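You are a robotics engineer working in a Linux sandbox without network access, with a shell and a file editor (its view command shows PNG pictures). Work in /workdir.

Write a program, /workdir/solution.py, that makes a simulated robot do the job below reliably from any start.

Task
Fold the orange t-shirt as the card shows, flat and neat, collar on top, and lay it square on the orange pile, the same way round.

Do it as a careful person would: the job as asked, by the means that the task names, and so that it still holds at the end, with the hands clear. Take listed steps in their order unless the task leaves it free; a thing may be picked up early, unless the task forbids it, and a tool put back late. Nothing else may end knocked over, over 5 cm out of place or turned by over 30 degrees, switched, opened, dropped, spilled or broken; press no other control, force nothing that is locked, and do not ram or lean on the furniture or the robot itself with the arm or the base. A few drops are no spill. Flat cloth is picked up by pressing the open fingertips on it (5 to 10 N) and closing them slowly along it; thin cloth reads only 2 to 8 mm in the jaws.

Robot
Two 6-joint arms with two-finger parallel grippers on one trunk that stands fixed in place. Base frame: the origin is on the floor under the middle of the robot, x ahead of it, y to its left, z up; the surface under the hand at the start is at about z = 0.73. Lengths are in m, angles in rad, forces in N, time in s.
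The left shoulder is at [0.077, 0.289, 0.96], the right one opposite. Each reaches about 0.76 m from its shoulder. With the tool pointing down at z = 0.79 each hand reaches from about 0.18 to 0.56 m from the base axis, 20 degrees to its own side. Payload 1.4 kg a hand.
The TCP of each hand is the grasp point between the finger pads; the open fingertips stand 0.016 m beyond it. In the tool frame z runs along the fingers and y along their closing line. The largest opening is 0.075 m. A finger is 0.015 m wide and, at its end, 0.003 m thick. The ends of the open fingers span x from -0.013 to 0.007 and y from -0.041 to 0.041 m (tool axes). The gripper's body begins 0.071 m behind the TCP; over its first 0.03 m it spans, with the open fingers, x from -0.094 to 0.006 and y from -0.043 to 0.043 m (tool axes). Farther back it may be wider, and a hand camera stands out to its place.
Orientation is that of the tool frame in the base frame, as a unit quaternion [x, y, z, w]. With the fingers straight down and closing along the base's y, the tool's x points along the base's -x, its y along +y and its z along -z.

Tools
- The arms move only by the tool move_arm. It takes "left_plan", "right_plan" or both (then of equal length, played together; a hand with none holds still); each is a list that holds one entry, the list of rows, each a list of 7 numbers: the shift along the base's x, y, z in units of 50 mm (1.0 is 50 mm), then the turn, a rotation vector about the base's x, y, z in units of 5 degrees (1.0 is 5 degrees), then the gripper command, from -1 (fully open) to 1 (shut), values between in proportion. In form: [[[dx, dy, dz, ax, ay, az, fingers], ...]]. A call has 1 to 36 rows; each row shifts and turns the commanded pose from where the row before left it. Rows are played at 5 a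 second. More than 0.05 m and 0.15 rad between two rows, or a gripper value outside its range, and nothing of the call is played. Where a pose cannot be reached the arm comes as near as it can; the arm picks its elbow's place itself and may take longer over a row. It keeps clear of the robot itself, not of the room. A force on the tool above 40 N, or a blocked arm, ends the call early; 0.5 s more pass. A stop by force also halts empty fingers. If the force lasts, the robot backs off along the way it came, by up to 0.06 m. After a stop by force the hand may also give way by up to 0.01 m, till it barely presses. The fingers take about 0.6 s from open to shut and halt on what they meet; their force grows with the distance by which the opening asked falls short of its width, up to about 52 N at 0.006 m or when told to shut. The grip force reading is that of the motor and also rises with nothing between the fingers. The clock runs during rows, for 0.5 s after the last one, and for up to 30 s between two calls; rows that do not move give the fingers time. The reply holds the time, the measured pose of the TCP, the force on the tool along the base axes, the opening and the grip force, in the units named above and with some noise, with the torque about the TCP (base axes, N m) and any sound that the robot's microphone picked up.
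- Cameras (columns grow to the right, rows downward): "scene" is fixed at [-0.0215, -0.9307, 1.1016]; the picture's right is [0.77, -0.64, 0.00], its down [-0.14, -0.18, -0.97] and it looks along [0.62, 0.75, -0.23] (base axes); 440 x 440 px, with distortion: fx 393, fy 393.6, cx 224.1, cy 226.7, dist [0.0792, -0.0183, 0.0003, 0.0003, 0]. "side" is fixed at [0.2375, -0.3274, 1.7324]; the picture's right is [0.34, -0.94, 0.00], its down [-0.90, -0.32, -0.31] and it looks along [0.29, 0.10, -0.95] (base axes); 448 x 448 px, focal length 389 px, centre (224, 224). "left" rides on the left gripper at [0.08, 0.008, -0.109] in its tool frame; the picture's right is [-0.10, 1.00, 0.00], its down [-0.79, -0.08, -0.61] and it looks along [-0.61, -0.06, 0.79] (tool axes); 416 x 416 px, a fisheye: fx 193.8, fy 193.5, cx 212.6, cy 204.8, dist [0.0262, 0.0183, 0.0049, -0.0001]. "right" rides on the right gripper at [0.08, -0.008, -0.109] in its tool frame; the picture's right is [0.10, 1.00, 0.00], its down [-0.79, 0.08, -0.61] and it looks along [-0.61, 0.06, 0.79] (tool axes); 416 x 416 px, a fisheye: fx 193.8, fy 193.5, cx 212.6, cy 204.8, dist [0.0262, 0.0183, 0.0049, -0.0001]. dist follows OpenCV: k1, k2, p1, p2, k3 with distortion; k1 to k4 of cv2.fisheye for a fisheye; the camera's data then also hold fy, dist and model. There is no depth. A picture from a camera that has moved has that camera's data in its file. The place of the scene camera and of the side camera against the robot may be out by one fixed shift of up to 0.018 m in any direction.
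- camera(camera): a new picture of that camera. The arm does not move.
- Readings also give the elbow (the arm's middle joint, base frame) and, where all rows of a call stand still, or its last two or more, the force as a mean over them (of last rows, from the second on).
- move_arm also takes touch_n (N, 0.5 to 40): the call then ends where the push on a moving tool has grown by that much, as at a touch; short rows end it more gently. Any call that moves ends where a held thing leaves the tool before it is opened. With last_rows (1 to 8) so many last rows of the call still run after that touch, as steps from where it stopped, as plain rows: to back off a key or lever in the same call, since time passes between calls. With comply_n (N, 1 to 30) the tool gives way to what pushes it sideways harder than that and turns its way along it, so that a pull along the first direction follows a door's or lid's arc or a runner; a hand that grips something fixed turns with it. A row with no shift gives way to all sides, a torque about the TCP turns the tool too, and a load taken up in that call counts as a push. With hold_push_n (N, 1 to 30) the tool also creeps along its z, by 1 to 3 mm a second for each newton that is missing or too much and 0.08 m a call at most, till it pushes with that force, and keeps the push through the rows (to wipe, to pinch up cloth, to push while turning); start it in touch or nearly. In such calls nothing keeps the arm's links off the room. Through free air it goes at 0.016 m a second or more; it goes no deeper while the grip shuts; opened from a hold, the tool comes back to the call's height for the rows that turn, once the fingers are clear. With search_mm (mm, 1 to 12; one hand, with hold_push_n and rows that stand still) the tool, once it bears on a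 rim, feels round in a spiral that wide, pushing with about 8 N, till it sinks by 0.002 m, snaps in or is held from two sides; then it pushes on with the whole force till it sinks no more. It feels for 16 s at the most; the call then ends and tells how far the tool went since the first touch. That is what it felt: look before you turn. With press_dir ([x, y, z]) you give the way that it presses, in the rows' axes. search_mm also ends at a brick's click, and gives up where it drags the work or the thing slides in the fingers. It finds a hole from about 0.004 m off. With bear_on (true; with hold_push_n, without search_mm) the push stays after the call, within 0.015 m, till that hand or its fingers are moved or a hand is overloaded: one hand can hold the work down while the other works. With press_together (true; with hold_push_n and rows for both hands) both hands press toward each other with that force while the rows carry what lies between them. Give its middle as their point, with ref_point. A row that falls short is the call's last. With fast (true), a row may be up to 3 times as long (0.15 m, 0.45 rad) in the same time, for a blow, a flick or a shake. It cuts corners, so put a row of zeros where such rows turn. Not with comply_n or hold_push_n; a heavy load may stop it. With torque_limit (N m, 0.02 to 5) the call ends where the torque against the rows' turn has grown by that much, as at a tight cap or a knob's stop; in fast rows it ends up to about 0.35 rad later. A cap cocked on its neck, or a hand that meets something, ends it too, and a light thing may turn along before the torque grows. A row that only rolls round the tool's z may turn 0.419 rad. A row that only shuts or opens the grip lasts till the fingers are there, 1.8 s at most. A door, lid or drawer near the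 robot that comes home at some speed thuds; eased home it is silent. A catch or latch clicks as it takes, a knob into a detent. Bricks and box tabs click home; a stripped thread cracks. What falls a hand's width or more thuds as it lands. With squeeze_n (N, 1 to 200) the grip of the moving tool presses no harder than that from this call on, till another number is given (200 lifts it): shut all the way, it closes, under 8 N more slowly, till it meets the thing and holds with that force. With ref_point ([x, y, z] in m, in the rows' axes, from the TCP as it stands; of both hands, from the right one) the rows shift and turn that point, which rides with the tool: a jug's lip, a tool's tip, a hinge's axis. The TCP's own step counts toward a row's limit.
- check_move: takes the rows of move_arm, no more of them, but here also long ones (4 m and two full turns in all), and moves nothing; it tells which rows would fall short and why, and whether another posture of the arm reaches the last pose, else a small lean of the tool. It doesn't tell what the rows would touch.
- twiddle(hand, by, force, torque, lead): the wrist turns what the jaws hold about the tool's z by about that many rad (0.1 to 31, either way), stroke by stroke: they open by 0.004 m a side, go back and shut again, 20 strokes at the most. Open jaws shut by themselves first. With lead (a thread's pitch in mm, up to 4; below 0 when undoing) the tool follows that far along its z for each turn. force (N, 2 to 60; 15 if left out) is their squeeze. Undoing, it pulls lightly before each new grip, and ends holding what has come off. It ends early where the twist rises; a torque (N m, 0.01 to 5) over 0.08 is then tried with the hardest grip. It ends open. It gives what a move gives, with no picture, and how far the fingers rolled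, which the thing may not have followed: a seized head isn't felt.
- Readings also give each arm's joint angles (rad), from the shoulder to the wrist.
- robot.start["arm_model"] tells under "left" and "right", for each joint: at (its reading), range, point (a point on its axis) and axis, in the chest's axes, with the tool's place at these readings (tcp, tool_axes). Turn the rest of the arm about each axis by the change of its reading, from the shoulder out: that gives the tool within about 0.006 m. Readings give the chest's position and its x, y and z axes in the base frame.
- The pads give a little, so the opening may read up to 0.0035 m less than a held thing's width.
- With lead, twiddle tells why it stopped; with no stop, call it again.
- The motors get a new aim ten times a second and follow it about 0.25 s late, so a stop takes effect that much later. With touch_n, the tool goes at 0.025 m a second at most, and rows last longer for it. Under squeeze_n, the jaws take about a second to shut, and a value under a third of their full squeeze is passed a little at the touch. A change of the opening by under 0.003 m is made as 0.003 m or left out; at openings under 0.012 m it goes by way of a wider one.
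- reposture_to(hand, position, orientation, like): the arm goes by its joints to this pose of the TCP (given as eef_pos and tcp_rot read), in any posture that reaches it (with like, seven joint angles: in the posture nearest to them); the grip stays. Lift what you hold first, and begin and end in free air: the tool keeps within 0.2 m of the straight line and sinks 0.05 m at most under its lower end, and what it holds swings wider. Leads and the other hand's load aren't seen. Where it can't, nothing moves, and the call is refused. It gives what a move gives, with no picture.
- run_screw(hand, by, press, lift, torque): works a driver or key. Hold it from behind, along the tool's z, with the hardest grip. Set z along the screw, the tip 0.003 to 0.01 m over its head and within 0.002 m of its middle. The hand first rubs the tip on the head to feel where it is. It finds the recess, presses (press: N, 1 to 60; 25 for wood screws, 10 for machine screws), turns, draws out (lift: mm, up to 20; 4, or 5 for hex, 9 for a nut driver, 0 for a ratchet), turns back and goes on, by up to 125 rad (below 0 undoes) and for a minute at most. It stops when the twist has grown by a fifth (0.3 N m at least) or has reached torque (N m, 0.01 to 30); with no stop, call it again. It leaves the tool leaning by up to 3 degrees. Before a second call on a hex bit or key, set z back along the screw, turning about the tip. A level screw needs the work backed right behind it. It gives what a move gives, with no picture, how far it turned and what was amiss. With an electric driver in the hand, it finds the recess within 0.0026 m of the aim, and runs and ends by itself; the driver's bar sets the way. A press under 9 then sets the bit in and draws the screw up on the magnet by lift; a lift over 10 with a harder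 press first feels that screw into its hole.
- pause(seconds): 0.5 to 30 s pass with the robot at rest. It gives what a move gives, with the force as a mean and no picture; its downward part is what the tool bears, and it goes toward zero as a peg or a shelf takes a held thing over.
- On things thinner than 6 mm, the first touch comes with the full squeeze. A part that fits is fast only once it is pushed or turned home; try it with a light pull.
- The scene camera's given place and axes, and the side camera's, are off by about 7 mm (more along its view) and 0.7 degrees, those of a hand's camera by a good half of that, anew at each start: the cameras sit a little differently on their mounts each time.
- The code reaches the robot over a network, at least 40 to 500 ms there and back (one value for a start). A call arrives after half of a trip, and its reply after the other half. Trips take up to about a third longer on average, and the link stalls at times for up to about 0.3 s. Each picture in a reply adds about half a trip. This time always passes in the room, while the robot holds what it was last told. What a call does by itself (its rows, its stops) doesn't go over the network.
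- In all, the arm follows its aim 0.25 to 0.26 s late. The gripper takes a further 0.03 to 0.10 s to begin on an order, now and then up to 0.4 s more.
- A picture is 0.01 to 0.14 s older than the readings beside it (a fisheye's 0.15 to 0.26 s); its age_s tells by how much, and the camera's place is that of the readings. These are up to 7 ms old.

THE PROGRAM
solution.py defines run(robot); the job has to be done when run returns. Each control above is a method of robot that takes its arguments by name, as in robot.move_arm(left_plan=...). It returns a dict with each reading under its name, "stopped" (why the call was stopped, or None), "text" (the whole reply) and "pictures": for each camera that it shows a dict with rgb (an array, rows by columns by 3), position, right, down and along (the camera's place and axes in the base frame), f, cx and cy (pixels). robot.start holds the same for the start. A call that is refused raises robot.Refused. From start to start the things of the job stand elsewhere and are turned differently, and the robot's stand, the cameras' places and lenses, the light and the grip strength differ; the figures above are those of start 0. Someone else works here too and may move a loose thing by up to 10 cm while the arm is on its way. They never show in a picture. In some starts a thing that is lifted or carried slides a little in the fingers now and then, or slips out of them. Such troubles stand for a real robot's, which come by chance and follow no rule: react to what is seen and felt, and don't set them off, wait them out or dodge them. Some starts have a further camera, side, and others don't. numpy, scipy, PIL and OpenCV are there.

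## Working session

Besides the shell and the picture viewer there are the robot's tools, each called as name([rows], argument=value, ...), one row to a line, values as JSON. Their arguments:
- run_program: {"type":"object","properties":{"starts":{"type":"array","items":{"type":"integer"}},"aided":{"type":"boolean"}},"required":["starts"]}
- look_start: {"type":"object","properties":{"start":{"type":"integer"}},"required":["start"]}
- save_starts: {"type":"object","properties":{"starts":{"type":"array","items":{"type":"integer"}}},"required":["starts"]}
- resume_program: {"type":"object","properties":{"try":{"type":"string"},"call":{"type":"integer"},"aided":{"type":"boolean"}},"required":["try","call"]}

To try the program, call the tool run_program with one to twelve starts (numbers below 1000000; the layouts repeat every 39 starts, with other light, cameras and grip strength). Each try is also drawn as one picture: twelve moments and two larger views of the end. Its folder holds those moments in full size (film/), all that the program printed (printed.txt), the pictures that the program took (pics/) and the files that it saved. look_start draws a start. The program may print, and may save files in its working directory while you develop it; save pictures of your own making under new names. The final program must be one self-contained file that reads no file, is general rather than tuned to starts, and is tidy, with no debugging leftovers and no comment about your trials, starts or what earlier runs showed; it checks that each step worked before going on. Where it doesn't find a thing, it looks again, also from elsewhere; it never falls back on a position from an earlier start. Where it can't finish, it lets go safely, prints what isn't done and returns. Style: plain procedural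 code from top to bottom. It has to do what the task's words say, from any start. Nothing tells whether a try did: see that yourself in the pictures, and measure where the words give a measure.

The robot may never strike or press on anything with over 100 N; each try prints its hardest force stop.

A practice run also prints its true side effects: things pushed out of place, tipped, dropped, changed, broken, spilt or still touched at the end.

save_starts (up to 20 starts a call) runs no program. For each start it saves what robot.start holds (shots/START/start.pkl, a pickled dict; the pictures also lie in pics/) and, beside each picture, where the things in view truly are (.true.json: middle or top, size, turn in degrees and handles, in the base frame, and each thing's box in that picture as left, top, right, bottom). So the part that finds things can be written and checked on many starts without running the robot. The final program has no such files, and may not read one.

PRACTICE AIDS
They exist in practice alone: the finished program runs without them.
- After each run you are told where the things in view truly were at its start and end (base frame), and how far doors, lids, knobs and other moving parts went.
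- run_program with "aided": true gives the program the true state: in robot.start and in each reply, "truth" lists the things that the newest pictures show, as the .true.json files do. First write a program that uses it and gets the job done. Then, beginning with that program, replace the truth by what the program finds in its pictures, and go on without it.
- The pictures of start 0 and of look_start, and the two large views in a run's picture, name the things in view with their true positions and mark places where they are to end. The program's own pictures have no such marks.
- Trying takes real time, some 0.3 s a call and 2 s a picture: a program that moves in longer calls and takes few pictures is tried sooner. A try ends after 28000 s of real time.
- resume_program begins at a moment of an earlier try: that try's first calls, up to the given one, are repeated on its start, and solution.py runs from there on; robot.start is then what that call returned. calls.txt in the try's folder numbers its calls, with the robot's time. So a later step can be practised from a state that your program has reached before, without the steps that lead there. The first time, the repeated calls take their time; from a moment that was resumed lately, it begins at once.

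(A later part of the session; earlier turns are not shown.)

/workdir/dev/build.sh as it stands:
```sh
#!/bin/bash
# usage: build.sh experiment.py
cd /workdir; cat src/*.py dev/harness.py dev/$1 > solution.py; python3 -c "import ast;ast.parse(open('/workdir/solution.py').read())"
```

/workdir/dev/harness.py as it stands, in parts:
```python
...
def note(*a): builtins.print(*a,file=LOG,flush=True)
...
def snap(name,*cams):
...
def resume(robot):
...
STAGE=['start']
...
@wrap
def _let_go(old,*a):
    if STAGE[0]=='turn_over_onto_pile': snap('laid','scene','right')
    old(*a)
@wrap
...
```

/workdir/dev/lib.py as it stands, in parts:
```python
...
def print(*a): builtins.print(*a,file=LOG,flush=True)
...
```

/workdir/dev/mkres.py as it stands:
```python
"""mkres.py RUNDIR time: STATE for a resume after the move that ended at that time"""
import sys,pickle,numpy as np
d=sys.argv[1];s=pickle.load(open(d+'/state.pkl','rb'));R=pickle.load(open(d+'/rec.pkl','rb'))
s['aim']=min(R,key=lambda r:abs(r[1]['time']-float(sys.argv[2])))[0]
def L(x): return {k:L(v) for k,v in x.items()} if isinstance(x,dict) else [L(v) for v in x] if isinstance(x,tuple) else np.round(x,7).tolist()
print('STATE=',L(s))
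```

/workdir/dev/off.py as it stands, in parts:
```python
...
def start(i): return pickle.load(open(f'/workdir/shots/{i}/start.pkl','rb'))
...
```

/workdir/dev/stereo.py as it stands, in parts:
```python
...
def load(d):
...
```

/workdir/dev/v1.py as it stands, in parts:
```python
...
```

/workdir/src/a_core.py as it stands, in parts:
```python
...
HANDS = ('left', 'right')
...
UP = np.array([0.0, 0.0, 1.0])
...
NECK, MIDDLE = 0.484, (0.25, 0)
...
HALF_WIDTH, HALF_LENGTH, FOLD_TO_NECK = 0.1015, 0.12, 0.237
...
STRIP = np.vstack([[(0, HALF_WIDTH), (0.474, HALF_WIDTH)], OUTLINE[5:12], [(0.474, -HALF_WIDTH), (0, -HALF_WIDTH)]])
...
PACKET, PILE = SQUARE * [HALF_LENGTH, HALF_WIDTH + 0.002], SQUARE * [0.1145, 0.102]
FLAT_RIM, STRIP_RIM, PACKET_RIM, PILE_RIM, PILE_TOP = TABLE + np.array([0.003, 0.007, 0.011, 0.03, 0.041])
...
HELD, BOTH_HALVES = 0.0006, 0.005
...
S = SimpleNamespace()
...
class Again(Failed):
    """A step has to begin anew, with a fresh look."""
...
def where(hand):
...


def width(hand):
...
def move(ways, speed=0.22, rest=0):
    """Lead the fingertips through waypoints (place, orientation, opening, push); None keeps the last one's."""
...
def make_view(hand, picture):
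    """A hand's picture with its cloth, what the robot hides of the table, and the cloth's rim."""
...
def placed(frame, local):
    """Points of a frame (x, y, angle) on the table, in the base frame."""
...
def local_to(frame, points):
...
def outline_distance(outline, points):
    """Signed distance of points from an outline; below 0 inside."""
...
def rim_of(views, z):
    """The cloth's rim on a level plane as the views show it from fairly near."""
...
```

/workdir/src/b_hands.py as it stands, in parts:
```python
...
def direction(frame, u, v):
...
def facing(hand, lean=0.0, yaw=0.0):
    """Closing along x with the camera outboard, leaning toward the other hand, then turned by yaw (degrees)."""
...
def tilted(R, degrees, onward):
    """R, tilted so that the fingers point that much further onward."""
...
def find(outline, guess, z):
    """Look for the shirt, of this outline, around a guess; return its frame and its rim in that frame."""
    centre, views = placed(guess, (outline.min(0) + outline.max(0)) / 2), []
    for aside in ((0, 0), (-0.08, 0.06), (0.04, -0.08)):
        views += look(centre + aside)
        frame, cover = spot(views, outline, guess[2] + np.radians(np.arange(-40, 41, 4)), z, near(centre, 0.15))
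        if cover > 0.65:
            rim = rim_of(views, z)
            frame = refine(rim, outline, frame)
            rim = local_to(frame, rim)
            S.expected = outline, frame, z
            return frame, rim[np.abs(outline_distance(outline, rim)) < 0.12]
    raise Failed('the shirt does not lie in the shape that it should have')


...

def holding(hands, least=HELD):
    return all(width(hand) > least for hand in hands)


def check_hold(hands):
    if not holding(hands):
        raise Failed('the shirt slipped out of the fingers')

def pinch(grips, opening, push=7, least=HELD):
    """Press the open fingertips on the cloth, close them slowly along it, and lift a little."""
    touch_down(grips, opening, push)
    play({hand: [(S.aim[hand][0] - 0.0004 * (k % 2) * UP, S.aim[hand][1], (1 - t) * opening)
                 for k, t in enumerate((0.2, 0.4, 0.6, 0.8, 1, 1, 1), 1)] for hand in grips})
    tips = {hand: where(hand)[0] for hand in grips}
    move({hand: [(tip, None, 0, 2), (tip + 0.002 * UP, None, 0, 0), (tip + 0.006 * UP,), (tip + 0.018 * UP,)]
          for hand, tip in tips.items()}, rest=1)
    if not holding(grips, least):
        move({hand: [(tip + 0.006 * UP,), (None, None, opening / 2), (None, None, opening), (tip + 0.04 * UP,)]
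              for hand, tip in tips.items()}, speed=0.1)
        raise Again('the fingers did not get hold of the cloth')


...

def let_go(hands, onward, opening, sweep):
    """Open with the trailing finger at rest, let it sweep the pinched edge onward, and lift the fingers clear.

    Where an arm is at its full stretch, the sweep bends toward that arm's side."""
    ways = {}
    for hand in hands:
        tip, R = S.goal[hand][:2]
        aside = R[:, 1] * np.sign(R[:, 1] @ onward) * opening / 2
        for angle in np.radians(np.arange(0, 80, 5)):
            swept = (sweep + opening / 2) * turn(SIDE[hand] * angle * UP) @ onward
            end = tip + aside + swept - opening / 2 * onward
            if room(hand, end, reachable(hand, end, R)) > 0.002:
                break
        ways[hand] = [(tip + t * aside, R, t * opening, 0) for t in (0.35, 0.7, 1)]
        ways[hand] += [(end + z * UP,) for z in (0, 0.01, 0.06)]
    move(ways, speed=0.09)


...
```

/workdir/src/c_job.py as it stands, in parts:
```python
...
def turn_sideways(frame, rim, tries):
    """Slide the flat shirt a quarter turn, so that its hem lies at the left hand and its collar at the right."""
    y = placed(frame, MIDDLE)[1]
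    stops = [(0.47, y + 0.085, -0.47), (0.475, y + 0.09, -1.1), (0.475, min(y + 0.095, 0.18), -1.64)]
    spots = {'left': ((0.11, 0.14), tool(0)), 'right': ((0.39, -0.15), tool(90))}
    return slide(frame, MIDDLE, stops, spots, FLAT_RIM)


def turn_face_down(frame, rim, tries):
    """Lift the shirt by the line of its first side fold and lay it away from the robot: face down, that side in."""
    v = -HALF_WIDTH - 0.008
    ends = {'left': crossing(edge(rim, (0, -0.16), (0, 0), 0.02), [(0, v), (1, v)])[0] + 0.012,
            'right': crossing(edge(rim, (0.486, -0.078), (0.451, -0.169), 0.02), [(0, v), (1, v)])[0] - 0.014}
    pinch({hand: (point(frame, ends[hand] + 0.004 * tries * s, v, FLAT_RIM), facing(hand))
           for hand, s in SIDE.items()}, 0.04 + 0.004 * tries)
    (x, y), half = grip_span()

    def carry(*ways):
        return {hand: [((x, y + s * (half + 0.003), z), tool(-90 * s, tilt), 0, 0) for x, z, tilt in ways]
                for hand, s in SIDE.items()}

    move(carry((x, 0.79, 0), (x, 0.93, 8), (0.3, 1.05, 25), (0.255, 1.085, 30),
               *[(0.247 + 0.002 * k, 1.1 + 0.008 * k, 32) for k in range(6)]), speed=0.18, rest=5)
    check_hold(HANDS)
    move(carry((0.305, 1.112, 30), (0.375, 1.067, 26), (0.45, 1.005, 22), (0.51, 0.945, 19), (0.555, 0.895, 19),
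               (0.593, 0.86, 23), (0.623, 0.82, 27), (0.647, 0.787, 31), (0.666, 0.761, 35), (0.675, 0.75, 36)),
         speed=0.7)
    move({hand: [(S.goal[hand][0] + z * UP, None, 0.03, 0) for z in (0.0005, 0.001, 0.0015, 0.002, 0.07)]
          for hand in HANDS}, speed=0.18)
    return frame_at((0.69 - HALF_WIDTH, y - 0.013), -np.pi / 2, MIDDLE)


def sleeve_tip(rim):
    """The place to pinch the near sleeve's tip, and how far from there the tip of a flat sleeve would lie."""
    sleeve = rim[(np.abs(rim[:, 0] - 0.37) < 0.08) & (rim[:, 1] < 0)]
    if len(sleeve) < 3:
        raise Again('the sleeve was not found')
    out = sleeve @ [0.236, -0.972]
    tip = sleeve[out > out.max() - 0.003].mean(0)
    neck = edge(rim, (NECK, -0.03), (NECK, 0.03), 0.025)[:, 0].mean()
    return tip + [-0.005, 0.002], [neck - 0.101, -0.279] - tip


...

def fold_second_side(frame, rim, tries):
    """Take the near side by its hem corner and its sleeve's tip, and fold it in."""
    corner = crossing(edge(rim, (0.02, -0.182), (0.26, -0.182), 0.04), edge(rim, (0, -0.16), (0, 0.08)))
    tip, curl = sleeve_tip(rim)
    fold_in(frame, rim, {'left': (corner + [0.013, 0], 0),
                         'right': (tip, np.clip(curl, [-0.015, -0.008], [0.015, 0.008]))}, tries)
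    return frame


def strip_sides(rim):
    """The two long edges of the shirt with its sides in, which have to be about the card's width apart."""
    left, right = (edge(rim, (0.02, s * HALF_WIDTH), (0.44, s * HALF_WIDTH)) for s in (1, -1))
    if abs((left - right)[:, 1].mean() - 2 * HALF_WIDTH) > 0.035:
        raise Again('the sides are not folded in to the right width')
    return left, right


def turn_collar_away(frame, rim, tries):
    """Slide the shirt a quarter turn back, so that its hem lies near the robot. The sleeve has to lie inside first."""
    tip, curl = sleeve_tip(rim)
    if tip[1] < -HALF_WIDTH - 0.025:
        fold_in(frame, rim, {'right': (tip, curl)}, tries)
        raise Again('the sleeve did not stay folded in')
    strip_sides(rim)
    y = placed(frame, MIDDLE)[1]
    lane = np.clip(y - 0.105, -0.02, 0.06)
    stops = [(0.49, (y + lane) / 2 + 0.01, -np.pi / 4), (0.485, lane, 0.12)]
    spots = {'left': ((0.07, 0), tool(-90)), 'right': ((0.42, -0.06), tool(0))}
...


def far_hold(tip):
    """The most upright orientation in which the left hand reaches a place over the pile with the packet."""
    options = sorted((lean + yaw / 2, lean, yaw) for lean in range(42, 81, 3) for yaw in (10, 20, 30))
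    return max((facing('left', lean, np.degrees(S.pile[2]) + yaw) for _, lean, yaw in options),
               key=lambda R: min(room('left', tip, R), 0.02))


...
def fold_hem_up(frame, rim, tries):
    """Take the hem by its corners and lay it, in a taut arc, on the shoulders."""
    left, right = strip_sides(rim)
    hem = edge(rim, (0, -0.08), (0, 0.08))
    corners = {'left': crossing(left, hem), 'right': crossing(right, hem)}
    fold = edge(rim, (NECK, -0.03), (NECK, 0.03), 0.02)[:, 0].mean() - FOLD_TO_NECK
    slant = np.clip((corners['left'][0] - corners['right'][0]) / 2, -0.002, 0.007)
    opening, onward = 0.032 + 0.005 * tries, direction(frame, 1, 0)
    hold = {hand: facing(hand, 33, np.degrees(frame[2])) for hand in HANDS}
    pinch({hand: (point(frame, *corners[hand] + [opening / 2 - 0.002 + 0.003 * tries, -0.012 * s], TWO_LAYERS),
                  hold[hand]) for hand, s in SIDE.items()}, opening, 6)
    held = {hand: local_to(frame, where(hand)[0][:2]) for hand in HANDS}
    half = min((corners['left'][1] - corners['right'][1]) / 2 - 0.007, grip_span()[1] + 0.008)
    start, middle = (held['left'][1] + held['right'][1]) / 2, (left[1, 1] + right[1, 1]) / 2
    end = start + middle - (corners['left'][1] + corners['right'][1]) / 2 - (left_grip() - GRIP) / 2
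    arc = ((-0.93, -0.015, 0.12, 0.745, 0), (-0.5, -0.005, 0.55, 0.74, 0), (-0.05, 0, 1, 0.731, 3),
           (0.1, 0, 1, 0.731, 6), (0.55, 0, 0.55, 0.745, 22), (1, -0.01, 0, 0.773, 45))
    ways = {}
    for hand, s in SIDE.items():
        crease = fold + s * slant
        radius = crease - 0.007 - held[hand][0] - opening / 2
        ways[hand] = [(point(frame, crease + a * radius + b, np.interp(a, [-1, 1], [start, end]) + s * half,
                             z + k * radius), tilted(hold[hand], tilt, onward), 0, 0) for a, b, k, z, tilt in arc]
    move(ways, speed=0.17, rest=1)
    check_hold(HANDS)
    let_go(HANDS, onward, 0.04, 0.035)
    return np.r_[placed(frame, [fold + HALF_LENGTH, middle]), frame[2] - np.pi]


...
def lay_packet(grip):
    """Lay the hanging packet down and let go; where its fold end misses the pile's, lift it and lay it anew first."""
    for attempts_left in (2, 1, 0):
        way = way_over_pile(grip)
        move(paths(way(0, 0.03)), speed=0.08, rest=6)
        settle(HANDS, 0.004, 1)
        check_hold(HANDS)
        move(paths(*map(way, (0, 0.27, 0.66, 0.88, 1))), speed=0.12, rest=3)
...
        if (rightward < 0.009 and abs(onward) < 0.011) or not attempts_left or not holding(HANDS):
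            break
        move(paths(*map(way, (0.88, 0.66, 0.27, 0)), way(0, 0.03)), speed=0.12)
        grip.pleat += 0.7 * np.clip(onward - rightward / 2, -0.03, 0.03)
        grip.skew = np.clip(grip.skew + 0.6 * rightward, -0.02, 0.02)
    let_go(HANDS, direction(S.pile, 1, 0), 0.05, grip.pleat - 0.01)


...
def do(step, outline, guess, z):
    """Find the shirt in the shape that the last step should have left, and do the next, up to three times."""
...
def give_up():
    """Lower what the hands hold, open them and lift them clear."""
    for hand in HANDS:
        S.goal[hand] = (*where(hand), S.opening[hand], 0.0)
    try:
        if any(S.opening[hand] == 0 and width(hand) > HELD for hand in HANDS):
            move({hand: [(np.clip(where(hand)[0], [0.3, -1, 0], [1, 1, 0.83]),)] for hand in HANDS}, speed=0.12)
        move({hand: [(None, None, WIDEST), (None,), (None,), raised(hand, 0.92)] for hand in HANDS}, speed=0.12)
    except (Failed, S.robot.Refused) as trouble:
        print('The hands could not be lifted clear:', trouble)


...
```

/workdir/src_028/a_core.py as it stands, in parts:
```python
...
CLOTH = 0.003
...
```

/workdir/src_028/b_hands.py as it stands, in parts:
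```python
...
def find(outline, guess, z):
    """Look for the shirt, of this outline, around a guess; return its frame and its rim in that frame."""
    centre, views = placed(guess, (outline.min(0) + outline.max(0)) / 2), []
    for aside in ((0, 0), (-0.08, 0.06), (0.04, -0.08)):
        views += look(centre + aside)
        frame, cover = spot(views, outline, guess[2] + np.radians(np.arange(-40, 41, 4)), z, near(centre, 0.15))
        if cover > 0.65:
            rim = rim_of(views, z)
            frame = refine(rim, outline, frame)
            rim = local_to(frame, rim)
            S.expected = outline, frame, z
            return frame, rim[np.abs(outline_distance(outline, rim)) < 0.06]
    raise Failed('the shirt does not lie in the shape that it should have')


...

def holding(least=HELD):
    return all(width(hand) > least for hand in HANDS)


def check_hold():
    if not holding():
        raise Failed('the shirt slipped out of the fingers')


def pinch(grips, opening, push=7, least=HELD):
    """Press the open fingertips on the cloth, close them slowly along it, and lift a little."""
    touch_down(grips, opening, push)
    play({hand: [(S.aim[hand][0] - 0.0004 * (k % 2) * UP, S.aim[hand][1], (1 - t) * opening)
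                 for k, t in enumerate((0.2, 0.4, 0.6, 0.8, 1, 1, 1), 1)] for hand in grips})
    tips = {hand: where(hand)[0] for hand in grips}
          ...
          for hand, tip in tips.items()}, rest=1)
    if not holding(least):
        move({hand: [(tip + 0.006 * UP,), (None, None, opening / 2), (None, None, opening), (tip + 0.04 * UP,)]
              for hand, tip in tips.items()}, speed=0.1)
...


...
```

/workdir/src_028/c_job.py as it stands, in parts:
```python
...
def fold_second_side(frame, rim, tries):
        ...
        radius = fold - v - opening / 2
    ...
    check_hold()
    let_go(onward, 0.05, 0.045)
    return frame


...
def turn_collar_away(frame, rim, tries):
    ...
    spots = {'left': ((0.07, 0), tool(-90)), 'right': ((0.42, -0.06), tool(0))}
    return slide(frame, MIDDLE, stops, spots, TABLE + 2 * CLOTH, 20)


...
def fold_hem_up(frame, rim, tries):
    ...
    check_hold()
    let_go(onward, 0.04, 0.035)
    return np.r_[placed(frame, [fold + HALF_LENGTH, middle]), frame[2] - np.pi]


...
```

View /workdir/runs/030_start303/film.png

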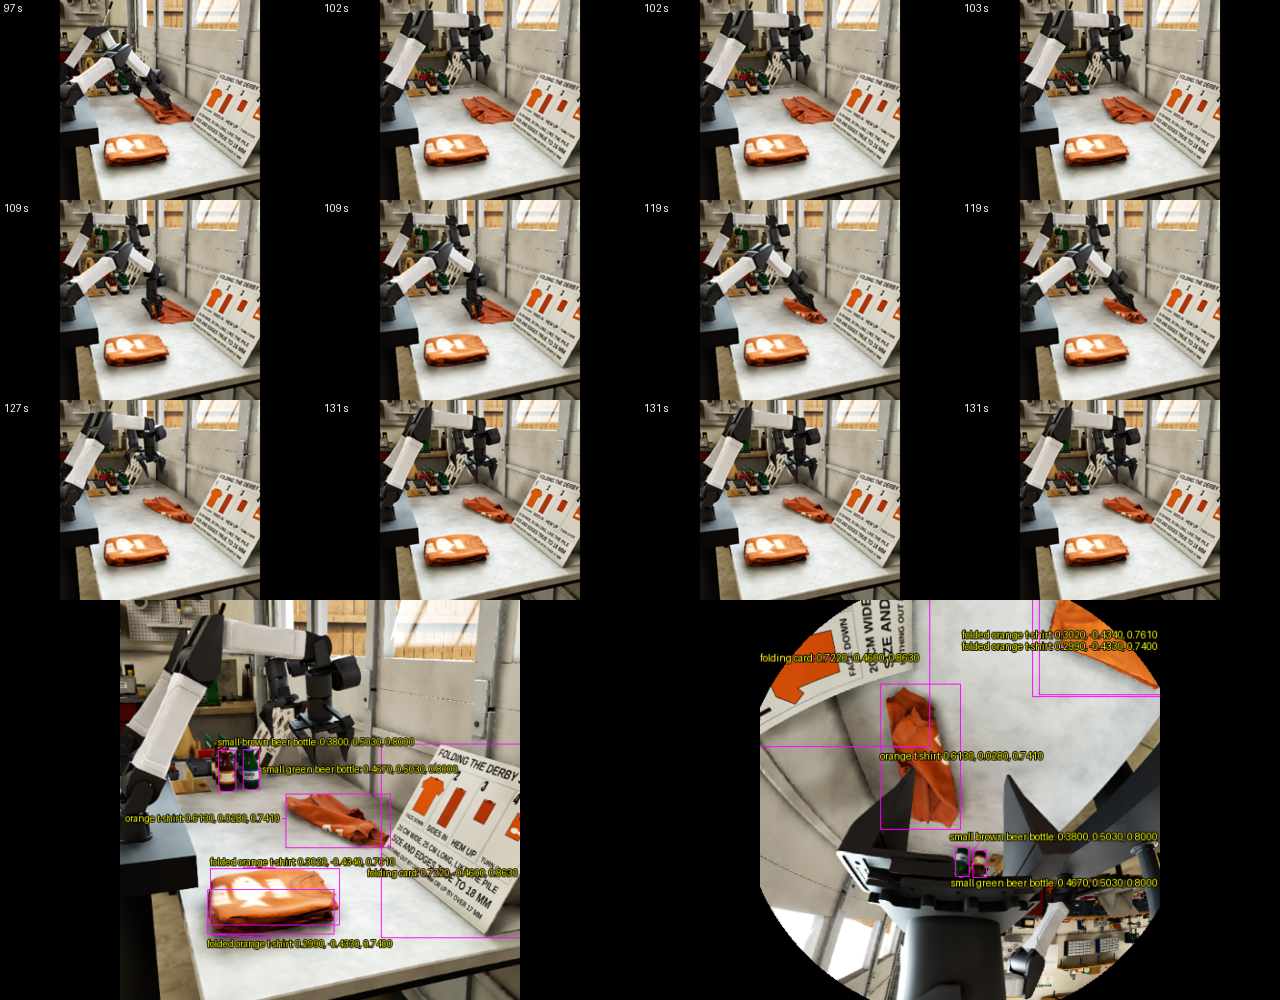

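```bash
cd /workdir; (python3 dev/mkres.py runs/028_start303 99.4; cat dev/v1.py; cat <<'E'
def run(robot):
    resume(robot);S.opening={h:0.05 for h in HANDS}
    snap('a','scene','right')
    for k in range(3):
        move({h:[(where(h)[0]+0.03*UP,None,0.05)] for h in HANDS},speed=0.09);snap('b%d'%k,'scene','right')
    find(STRIP,np.array([0.6152,0.2914,-1.6109]),STRIP_RIM)
E
) > dev/res.py; dev/build.sh res.py
```

```text
(no output)
```

resume_program(try="028_start303", call=62, aided=true)

```text
start 303: the program ran to its end; ended at 109 s after 15 calls; force stops 0; side effects: none; picture: runs/031_start303/film.png
truly, at the start (base frame, m): orange t-shirt middle [0.434, -0.05, 0.732], its own corners (two of the hem, then the upper outer ends) [[0.174, 0.132, 0.732], [0.174, -0.232, 0.733], [0.561, -0.325, 0.733], [0.561, 0.224, 0.733]], the middle of its top edge [0.658, -0.05, 0.732], 100% lying open; folded orange t-shirt middle [0.302, -0.434, 0.761], turned -91.0 degrees; folded orange t-shirt middle [0.299, -0.433, 0.74], turned -94.0 degrees
truly, at the end (base frame, m): orange t-shirt middle [0.599, 0.035, 0.74], its own corners (two of the hem, then the upper outer ends) [[0.602, 0.246, 0.746], [0.604, 0.286, 0.743], [0.57, -0.096, 0.738], [0.47, -0.035, 0.758]], the middle of its top edge [0.617, -0.176, 0.732], 49% lying open; small green beer bottle middle [0.467, 0.503, 0.8], turned 60.0 degrees; small brown beer bottle middle [0.38, 0.503, 0.8], turned -10.0 degrees; small green beer bottle middle [0.467, 0.589, 0.8], turned 20.0 degrees; folded orange t-shirt middle [0.302, -0.434, 0.761], turned -91.0 degrees; folding card middle [0.722, -0.46, 0.863], turned -90.0 degrees; small brown beer bottle middle [0.38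, 0.589, 0.8], turned -50.0 degrees; folded orange t-shirt middle [0.299, -0.433, 0.74], turned -94.0 degrees
```

```bash
cd /workdir; grep -oE "t=.*|'own_corners': \[.*\]\]" runs/031_start303/log.txt | cut -c1-200; python3 - <<'E'
import cv2,numpy as np,glob
d='runs/031_start303/'
R=[cv2.resize(cv2.imread(f)[60:300,90:330],(420,420),interpolation=cv2.INTER_CUBIC) for f in sorted(glob.glob(d+'v*right.jpg'))]
Sx=[cv2.resize(cv2.imread(f)[130:290,200:360],(420,420),interpolation=cv2.INTER_CUBIC) for f in sorted(glob.glob(d+'v*scene.jpg'))]
R.append(cv2.resize(cv2.imread(glob.glob(d+'v*start.jpg')[0]),(420,420)))
cv2.imwrite('/tmp/a.png',np.vstack([np.hstack(R),np.hstack(Sx)]))
E
```

```text
'own_corners': [[0.556, 0.284, 0.744], [0.614, 0.295, 0.743], [0.57, -0.095, 0.735], [0.655, -0.084, 0.792]]
t=101.1 w=34 l [0.5872 0.2824 0.8483] err[2 0 1] F[-1 -1 -1] w0.0502 g0 r [ 0.6811 -0.0763  0.8442] err[-1 -1 -6] F[-2  0 -3] w0.0497 g0 
'own_corners': [[0.557, 0.285, 0.746], [0.614, 0.295, 0.743], [0.57, -0.095, 0.736], [0.657, -0.084, 0.819]]
t=102.8 w=47 l [0.5897 0.2822 0.8786] err[3 0 0] F[ 0  1 -1] w0.0502 g0 r [ 0.6799 -0.0768  0.869 ] err[-1  0 -5] F[8 5 0] w0.0497 g0 
'own_corners': [[0.559, 0.293, 0.749], [0.614, 0.295, 0.743], [0.573, -0.094, 0.744], [0.66, -0.083, 0.844]]
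t=104.5 w=58 l [0.5924 0.2822 0.9099] err[3 0 1] F[ 0  0 -2] w0.0502 g0 r [ 0.6783 -0.0773  0.8915] err[-2 -1 -7] F[-1  0 -3] w0.0497 g0 
'own_corners': [[0.565, 0.293, 0.747], [0.614, 0.295, 0.743], [0.578, -0.094, 0.749], [0.655, -0.085, 0.862]]
t=108.1 w=82 l [0.4971 0.2335 0.977 ] err[-3  2  7] F[-3  0 -3] w0.0749 g0 r [ 0.5026 -0.1494  0.9738] err[ 3 -1  4] F[-1  1 -3] w0.0749 g0 
'own_corners': [[0.602, 0.246, 0.746], [0.604, 0.286, 0.743], [0.57, -0.096, 0.738], [0.47, -0.035, 0.758]]
```

View /tmp/a.png

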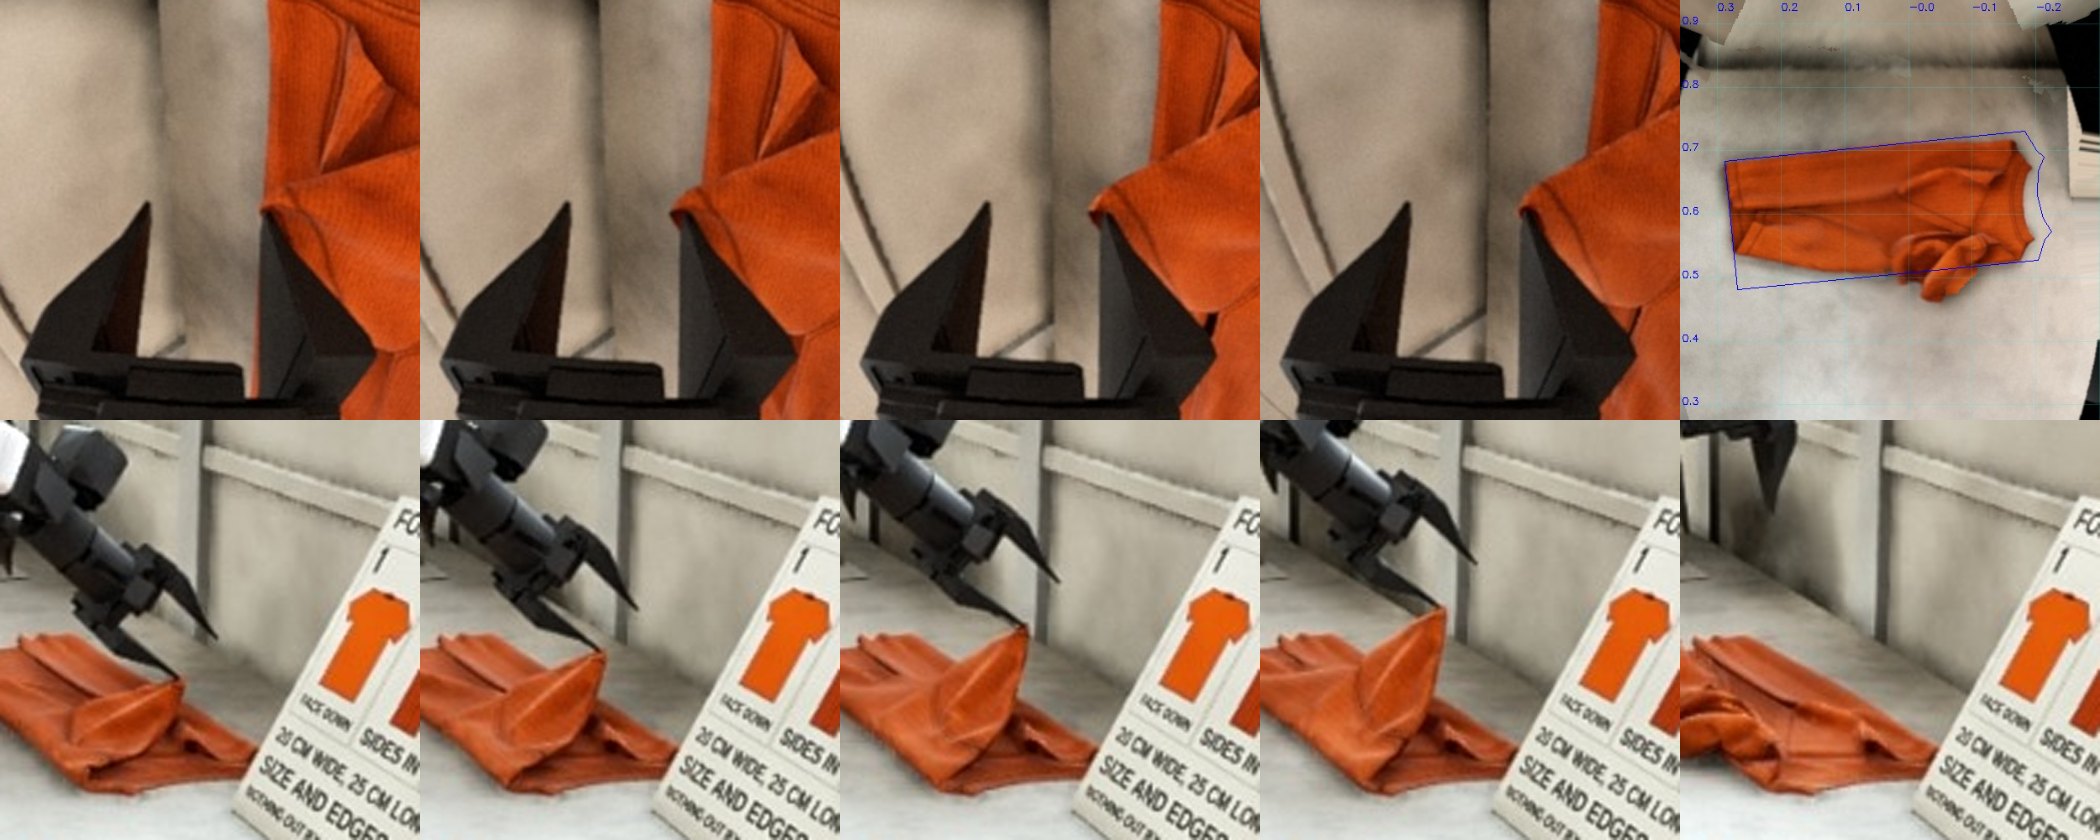

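```bash
cd /workdir; (python3 dev/mkres.py runs/028_start303 99.4; cat dev/v1.py; cat <<'E'
def run(robot):
    resume(robot);S.opening={h:0.05 for h in HANDS};p,R=where('right');note('tilt',np.degrees(np.arccos(-R[2,2])));S.goal['right']=(p,R,0.05,0.0)
    low=p-0.06*UP;X=np.array([1.,0,0])
    move({'right':[(low,)]},speed=0.09);snap('a','scene','right')
    move({'right':[(low-0.025*X+0.008*UP,)]},speed=0.09);snap('b','scene','right')
    move({'right':[(low-0.035*X+0.03*UP,)]},speed=0.09);snap('c','scene','right')
    move({'right':[(low-0.035*X+0.07*UP,)]},speed=0.09);snap('d','scene','right')
    find(STRIP,np.array([0.6152,0.2914,-1.6109]),STRIP_RIM)
E
) > dev/res.py; dev/build.sh res.py; cat > /tmp/show.py <<'E'
import cv2,numpy as np,glob,sys
d=sys.argv[1]+'/'
R=[cv2.resize(cv2.imread(f)[60:300,90:330],(320,320),interpolation=cv2.INTER_CUBIC) for f in sorted(glob.glob(d+'v*right.jpg'))]
Sx=[cv2.resize(cv2.imread(f)[130:290,200:360],(320,320),interpolation=cv2.INTER_CUBIC) for f in sorted(glob.glob(d+'v*scene.jpg'))]
R.append(cv2.resize(cv2.imread(glob.glob(d+'v*start.jpg')[0]),(320,320)))
cv2.imwrite('/tmp/a.png',np.vstack([np.hstack(R),np.hstack(Sx)]))
E
```

```text
(no output)
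```

resume_program(try="028_start303", call=62, aided=true)

```text
start 303: the program ran to its end; ended at 111 s after 16 calls; force stops 0; side effects: none; picture: runs/032_start303/film.png
truly, at the start (base frame, m): orange t-shirt middle [0.434, -0.05, 0.732], its own corners (two of the hem, then the upper outer ends) [[0.174, 0.132, 0.732], [0.174, -0.232, 0.733], [0.561, -0.325, 0.733], [0.561, 0.224, 0.733]], the middle of its top edge [0.658, -0.05, 0.732], 100% lying open; folded orange t-shirt middle [0.302, -0.434, 0.761], turned -91.0 degrees; folded orange t-shirt middle [0.299, -0.433, 0.74], turned -94.0 degrees
truly, at the end (base frame, m): orange t-shirt middle [0.6, 0.04, 0.737], its own corners (two of the hem, then the upper outer ends) [[0.552, 0.284, 0.744], [0.615, 0.295, 0.743], [0.554, -0.095, 0.736], [0.64, -0.084, 0.755]], the middle of its top edge [0.611, -0.178, 0.732], 53% lying open; small green beer bottle middle [0.467, 0.503, 0.8], turned 60.0 degrees; small brown beer bottle middle [0.38, 0.503, 0.8], turned -10.0 degrees; small green beer bottle middle [0.467, 0.589, 0.8], turned 20.0 degrees; folded orange t-shirt middle [0.302, -0.434, 0.761], turned -91.0 degrees; folding card middle [0.722, -0.46, 0.863], turned -90.0 degrees; folded orange t-shirt middle [0.299, -0.433, 0.74], turned -94.0 degrees; small brown beer bottle middle [0.38, 0.589, 0.8], turned -50.0 degrees
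```

```bash
cd /workdir; grep -oE "tilt.*|t=.*|'own_corners': \[.*\]\]" runs/032_start303/log.txt | cut -c1-130; python3 /tmp/show.py runs/032_start303
```

```text
tilt 47.3660359676314
t=100.9 w=30 r [ 0.6818 -0.0758  0.7666] err[ 0 -1  6] F[0 0 2] w0.0497 g0 
'own_corners': [[0.556, 0.284, 0.744], [0.614, 0.295, 0.743], [0.57, -0.095, 0.736], [0.666, -0.083, 0.75]]
t=102.7 w=46 r [ 0.6579 -0.0768  0.761 ] err[ 1 -2 -7] F[ 8  4 -2] w0.0497 g0 
'own_corners': [[0.552, 0.284, 0.744], [0.615, 0.295, 0.743], [0.554, -0.095, 0.736], [0.642, -0.087, 0.743]]
t=104.4 w=62 r [ 0.6482 -0.0733  0.7894] err[ 1  2 -1] F[ 6  3 -2] w0.0497 g0 
'own_corners': [[0.552, 0.284, 0.744], [0.615, 0.295, 0.743], [0.554, -0.095, 0.736], [0.64, -0.084, 0.755]]
t=106.3 w=67 r [ 0.6481 -0.0734  0.8315] err[1 2 1] F[-1 -1 -2] w0.0497 g0 
'own_corners': [[0.552, 0.284, 0.744], [0.615, 0.295, 0.743], [0.554, -0.095, 0.736], [0.64, -0.084, 0.755]]
t=109.8 w=73 l [0.4975 0.2336 0.9782] err[-2  2  8] F[-6  2 -4] w0.0749 g0 r [ 0.4999 -0.1499  0.9713] err[ 0 -2  1] F[-2  0 -3] w
'own_corners': [[0.552, 0.284, 0.744], [0.615, 0.295, 0.743], [0.554, -0.095, 0.736], [0.64, -0.084, 0.755]]
```

View /tmp/a.png

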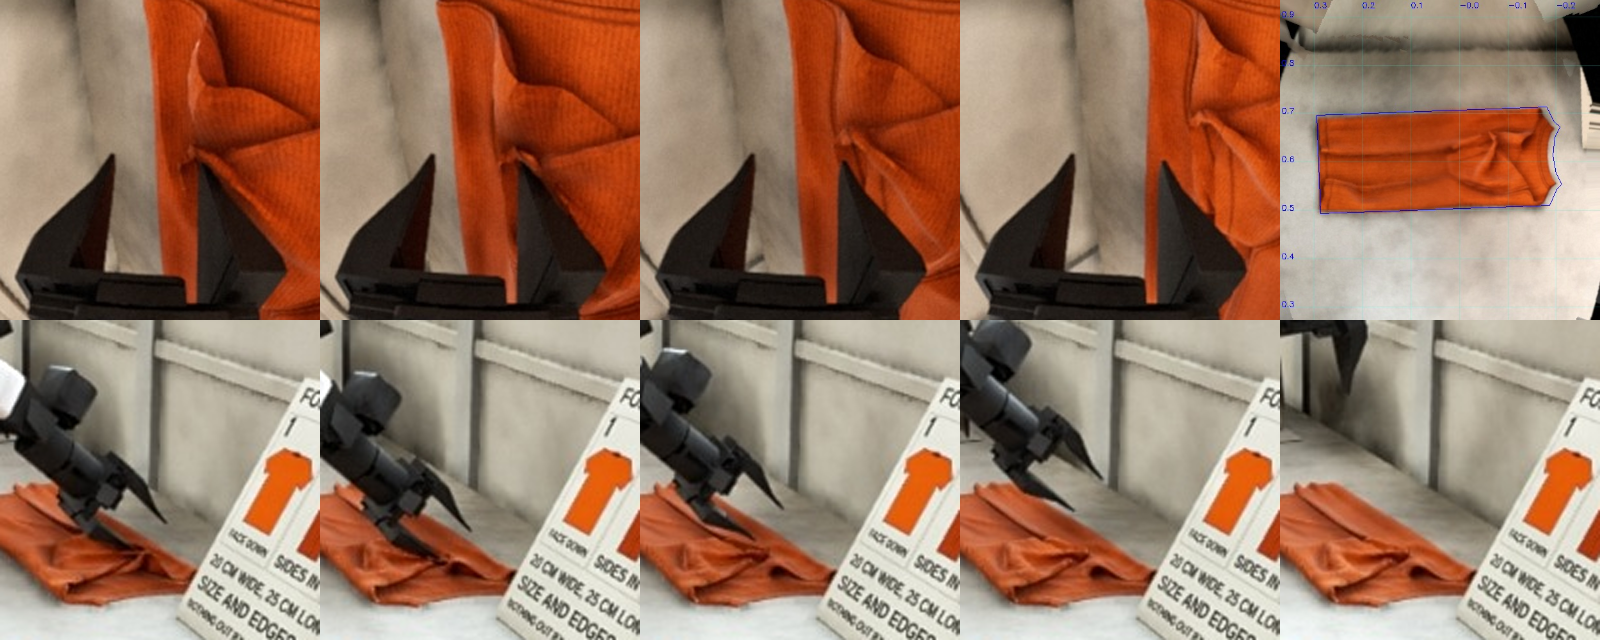

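```bash
cd /workdir; python3 - <<'E'
def sub(f,pairs):
    s=open(f).read()
    for a,b in pairs:
        assert s.count(a)==1,(f,a,s.count(a));s=s.replace(a,b)
    open(f,'w').write(s)
sub('src/b_hands.py',[
("""def holding(hands, least=HELD):
    return all(width(hand) > least for hand in hands)


def check_hold(hands):
    if not holding(hands):
""","""def holding(least=HELD):
    return all(width(hand) > least for hand in HANDS)


def check_hold():
    if not holding():
"""),("if not holding(grips, least):","if not holding(least):"),
("def let_go(hands, onward, opening, sweep):","def let_go(onward, opening, sweep, back):"),
("""    for hand in hands:
        tip, R = S.goal[hand][:2]""","""    for hand in HANDS:
        tip, R = S.goal[hand][:2]"""),
("""    Where an arm is at its full stretch, the sweep bends toward that arm's side.\"\"\"""",
"""    Where an arm is at its full stretch, the sweep bends toward that arm's side. Fingers that point onward go back a
    little before they rise, or the cloth may stay hooked on them.\"\"\""""),
("[(end + z * UP,) for z in (0, 0.01, 0.06)]","[(end - k * back * onward + z * UP,) for k, z in ((0, 0), (0.75, 0.007), (1, 0.03), (1, 0.06))]"),
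("np.abs(outline_distance(outline, rim)) < 0.12]","np.abs(outline_distance(outline, rim)) < 0.06]")])
s=open('src/c_job.py').read();o=open('src_028/c_job.py').read()
s=s.replace(s[s.index("def sleeve_tip"):s.index("def strip_sides")],o[o.index("def fold_second_side"):o.index("def strip_sides")])
s=s.replace(s[s.index("def turn_collar_away"):s.index("def far_hold")],o[o.index("def turn_collar_away"):o.index("def far_hold")].replace("TABLE + 2 * CLOTH","TWO_LAYERS"))
s=s.replace("check_hold(HANDS)","check_hold()").replace("holding(HANDS)","holding()")
open('src/c_job.py','w').write(s)
sub('src/c_job.py',[("let_go(onward, 0.05, 0.045)","let_go(onward, 0.05, 0.045, 0.033)"),("let_go(HANDS, onward, 0.04, 0.035)","let_go(onward, 0.04, 0.035, 0.025)"),
("let_go(HANDS, direction(S.pile, 1, 0), 0.05, grip.pleat - 0.01)","let_go(direction(S.pile, 1, 0), 0.05, grip.pleat - 0.01, 0)"),
("""        raise Again('the sides are not folded in to the right width')
""","""        raise Again('the sides are not folded in to the right width')
    if np.sum((np.abs(rim[:, 1]) > HALF_WIDTH + 0.04) & (np.abs(rim[:, 0] - 0.33) < 0.1)) > 8:
        raise Again('a sleeve sticks out')
""")])
E
diff src/c_job.py src_028/c_job.py | grep -c '^[<>]'; python3 - <<'E'
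import pickle,numpy as np
R=pickle.load(open('/workdir/runs/028_start303/rec.pkl','rb'));print([round(r[1]['time'],1) for r in R][28:40])
E
(python3 dev/mkres.py runs/028_start303 96.6; cat dev/v1.py; cat <<'E'
def run(robot):
    resume(robot);S.opening={h:0 for h in HANDS};frame=np.array([0.6152,0.2914,-1.6109]);onward=direction(frame,0,1)
    for h,t,p in(('left',25,(0.5149,0.2839,0.747)),('right',37,(0.6162,-0.0708,0.753))):
        S.goal[h]=np.array(p),tilted(facing(h,0,np.degrees(frame[2])+90),t,onward),0,0.0
    let_go(onward,0.05,0.045,0.033);snap('a','scene','right')
    frame=do(turn_collar_away,STRIP,frame,STRIP_RIM)
    frame=do(fold_hem_up,STRIP,frame,STRIP_RIM)
    find(PACKET,frame,PACKET_RIM)
E
) > dev/res.py; dev/build.sh res.py
```

```text
22
[92.7, 96.6, 99.4, 102.2, 107.1, 109.4, 111.0, 117.9, 119.7, 123.8, 127.9, 130.4]
```

resume_program(try="028_start303", call=61, aided=true)

```text
start 303: the program ran to its end; ended at 151 s after 32 calls; force stops 0; side effects: none; picture: runs/033_start303/film.png
truly, at the start (base frame, m): orange t-shirt middle [0.434, -0.05, 0.732], its own corners (two of the hem, then the upper outer ends) [[0.174, 0.132, 0.732], [0.174, -0.232, 0.733], [0.561, -0.325, 0.733], [0.561, 0.224, 0.733]], the middle of its top edge [0.658, -0.05, 0.732], 100% lying open; folded orange t-shirt middle [0.302, -0.434, 0.761], turned -91.0 degrees; folded orange t-shirt middle [0.299, -0.433, 0.74], turned -94.0 degrees
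truly, at the end (base frame, m): orange t-shirt middle [0.59, -0.009, 0.742], its own corners (two of the hem, then the upper outer ends) [[0.688, -0.064, 0.759], [0.663, 0.024, 0.758], [0.647, -0.05, 0.735], [0.63, 0.022, 0.747]], the middle of its top edge [0.728, -0.007, 0.732], 29% lying open; folded orange t-shirt middle [0.302, -0.434, 0.761], turned -91.0 degrees; small green beer bottle middle [0.467, 0.503, 0.8], turned 60.0 degrees; folding card middle [0.722, -0.46, 0.863], turned -90.0 degrees; folded orange t-shirt middle [0.299, -0.433, 0.74], turned -94.0 degrees; small brown beer bottle middle [0.38, 0.503, 0.8], turned -10.0 degrees
```

```bash
cd /workdir; grep -oE "^(PINCH|HOLD|AGAIN).*|'own_corners': \[.*\]\]" runs/033_start303/log.txt | cut -c1-130; python3 - <<'E'
import cv2,numpy as np,glob
F=[f for f in sorted(glob.glob('runs/033_start303/v*.jpg')) if 'scene' not in f];print(F)
cv2.imwrite('/tmp/a.png',np.hstack([cv2.resize(cv2.imread(f),(400,400)) for f in F]))
E
```

```text
'own_corners': [[0.538, 0.293, 0.744], [0.615, 0.296, 0.743], [0.566, -0.094, 0.737], [0.64, -0.076, 0.759]]
'own_corners': [[0.538, 0.293, 0.744], [0.615, 0.296, 0.743], [0.566, -0.094, 0.737], [0.64, -0.076, 0.759]]
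'own_corners': [[0.241, -0.072, 0.745], [0.238, -0.011, 0.742], [0.631, -0.047, 0.736], [0.609, 0.027, 0.759]]
PINCH fold_hem_up ['0.0024', '0.0019']
HOLD fold_hem_up ['0.0024', '0.0019']
'own_corners': [[0.688, -0.064, 0.759], [0.663, 0.024, 0.758], [0.647, -0.05, 0.735], [0.63, 0.022, 0.747]]
['runs/033_start303/v01_a_right.jpg', 'runs/033_start303/v03_sides.jpg', 'runs/033_start303/v05_strip.jpg', 'runs/033_start303/v07_packet.jpg']
```

View /tmp/a.png

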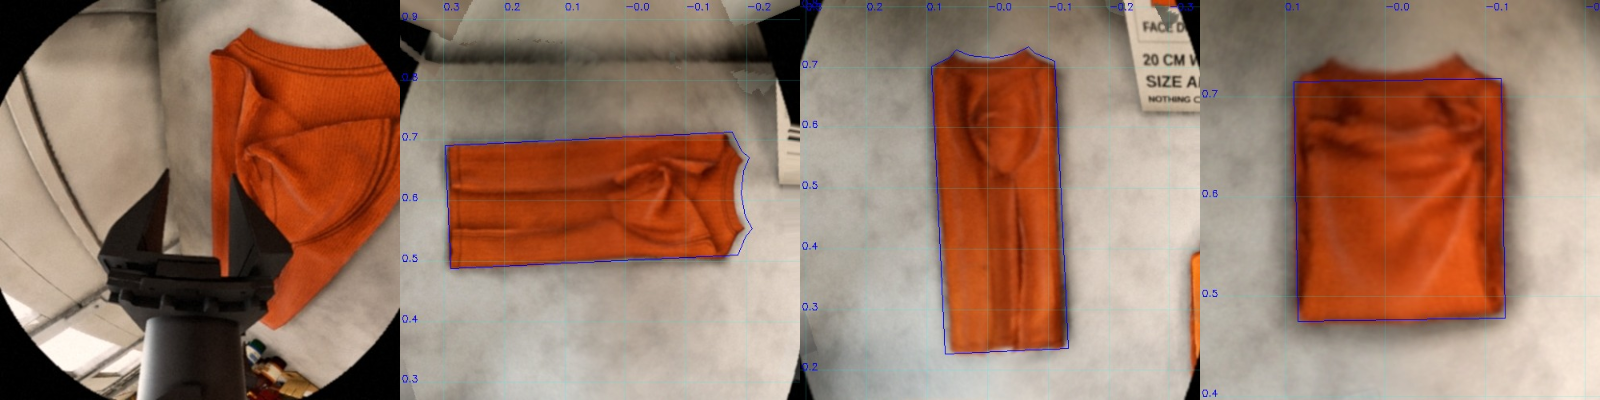

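```bash
cd /workdir; python3 - <<'E'
def sub(f,pairs):
    s=open(f).read()
    for a,b in pairs:
        assert s.count(a)==1,(f,a,s.count(a));s=s.replace(a,b)
    open(f,'w').write(s)
sub('src/b_hands.py',[("def let_go(onward, opening, sweep, back):","def let_go(onward, opening, sweep, unhook=None):"),
("""Fingers that point onward go back a
    little before they rise, or the cloth may stay hooked on them.""","""The hand named by unhook goes back a
    little before it rises, so that thin cloth cannot stay hooked on its fingertip."""),
("""        ways[hand] += [(end - k * back * onward + z * UP,) for k, z in ((0, 0), (0.75, 0.007), (1, 0.03), (1, 0.06))]
""","""        ways[hand] += [(end - (hand == unhook) * back * onward + z * UP,)
                       for back, z in ((0, 0), (0.025, 0.008), (0.033, 0.03), (0.033, 0.06))]
""")])
sub('src/c_job.py',[("let_go(onward, 0.05, 0.045, 0.033)","let_go(onward, 0.05, 0.045, unhook='right')"),("let_go(onward, 0.04, 0.035, 0.025)","let_go(onward, 0.04, 0.035)"),("grip.pleat - 0.01, 0)","grip.pleat - 0.01)")])
s=open('dev/harness.py').read().replace("""def _let_go(old,*a):
    if STAGE[0]=='turn_over_onto_pile': snap('laid','scene','right')
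    old(*a)""","""def _let_go(old,*a,**k):
    old(*a,**k)""");open('dev/harness.py','w').write(s)
E
diff src/c_job.py src_028/c_job.py; dev/build.sh v1.py; python3 dev/mock.py 30 5 | tail -4
```

```text
67c67
<     let_go(onward, 0.05, 0.045, unhook='right')
---
>     let_go(onward, 0.05, 0.045)
76,77d75
<     if np.sum((np.abs(rim[:, 1]) > HALF_WIDTH + 0.04) & (np.abs(rim[:, 0] - 0.33) < 0.1)) > 8:
<         raise Again('a sleeve sticks out')
88c86
<     return slide(frame, MIDDLE, stops, spots, TWO_LAYERS, 20)
---
>     return slide(frame, MIDDLE, stops, spots, TABLE + 2 * CLOTH, 20)
135c133
<     pinch({hand: (point(frame, *corners[hand] + [opening / 2 - 0.002 + 0.003 * tries, -0.012 * s], TWO_LAYERS),
---
>     pinch({hand: (point(frame, *corners[hand] + [opening / 2 - 0.002 + 0.003 * tries, -0.012 * s], TABLE + 2 * CLOTH),
208c206
< def fold_end(length):
---
> def fold_end():
216c214
<     return -PILE[0, 1] - side, fold + length / 2 + 0.002
---
>     return -PILE[0, 1] - side, fold + 0.125
224c222
<     end = {s: (grip.length / 2 - pleat[s] + 0.005, grip.aside + s * grip.half) for s in (1, -1)}
---
>     end = {s: (grip.length / 2 - pleat[s] + 0.003, grip.aside + s * grip.half) for s in (1, -1)}
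267c265
<         rightward, onward = fold_end(grip.length)
---
>         rightward, onward = fold_end()
271c269
<         grip.pleat += 0.7 * np.clip(onward - rightward / 2, -0.03, 0.03)
---
>         grip.pleat += 0.7 * np.clip(onward, -0.03, 0.03)
273c271
<     let_go(direction(S.pile, 1, 0), 0.05, grip.pleat - 0.01)
---
>     let_go(direction(S.pile, 1, 0), 0.05, grip.pleat - 0.01, SWEEP_RISE)
  call 32 turn_collar_away right to [ 0.661  -0.0015  0.736 ] room 0.018 camz 0.755 camx 0.431
  call 94 turn_over_onto_pile GAP 0.020 finger upper t=225
  call 96 turn_over_onto_pile GAP 0.019 finger upper t=233
  time 292 calls 107
```

```bash
cd /workdir; python3 - <<'E'
s=open('src/c_job.py').read()
chk="""    if np.sum((np.abs(rim[:, 1]) > HALF_WIDTH + 0.04) & (np.abs(rim[:, 0] - 0.33) < 0.1)) > 8:
        raise Again('a sleeve sticks out')
"""
s=s.replace(chk,"")
a="""    strip_sides(rim)
    y = placed(frame, MIDDLE)[1]
"""
assert s.count(a)==1
s=s.replace(a,"    strip_sides(rim)\n"+chk+"    y = placed(frame, MIDDLE)[1]\n");open('src/c_job.py','w').write(s)
E
cat > /tmp/t.py <<'E'
import sys,re;sys.path.insert(0,'/workdir/dev')
from stereo import *
for run in ('022','023','024','025','026','028'):
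  for d in sorted(glob.glob(f'/workdir/runs/{run}_start*')):
   try:
    m,n=load(d);log=open(d+'/log.txt').read()
    f=np.array(re.findall(r'SEE sides guess \[.*\] found \[(.*)\]',log)[-1].split(),float)
    V=[m.make_view(c,p) for c,p in pickle.load(open(d+'/set_sides.pkl','rb'))];rim=m.local_to(f,m.rim_of(V,m.STRIP_RIM));rim=rim[np.abs(m.outline_distance(m.STRIP,rim))<0.06]
    print(np.sum((np.abs(rim[:, 1]) > m.HALF_WIDTH + 0.04) & (np.abs(rim[:, 0] - 0.33) < 0.1)),end=' ')
   except Exception as e: print('x',end=' ')
E
python3 /tmp/t.py; dev/build.sh v1.py; python3 dev/mock.py 3 | tail -1
```

```text
0 0 0 0 0 0 0 0 0 0 0 0 0 0 0 0 0 0 0 0 0 0 0 0 0 0 0 0 0 0 0 0 0 0 0 0 0 0 0 0 0 0 0 0 0 0 0 0 0 0 0 0 0 0 0 0 0 0 0 0 0 0 0 0 0 0 13 0 0 0 0 0   time 293 calls 107
```

```bash
cd /workdir; sed -i 's/< 0.1)) > 8:/< 0.1)) > 5:/' src/c_job.py; dev/build.sh v1.py; mkdir -p src_034; cp src/*.py src_034/
```

```text
(no output)
```

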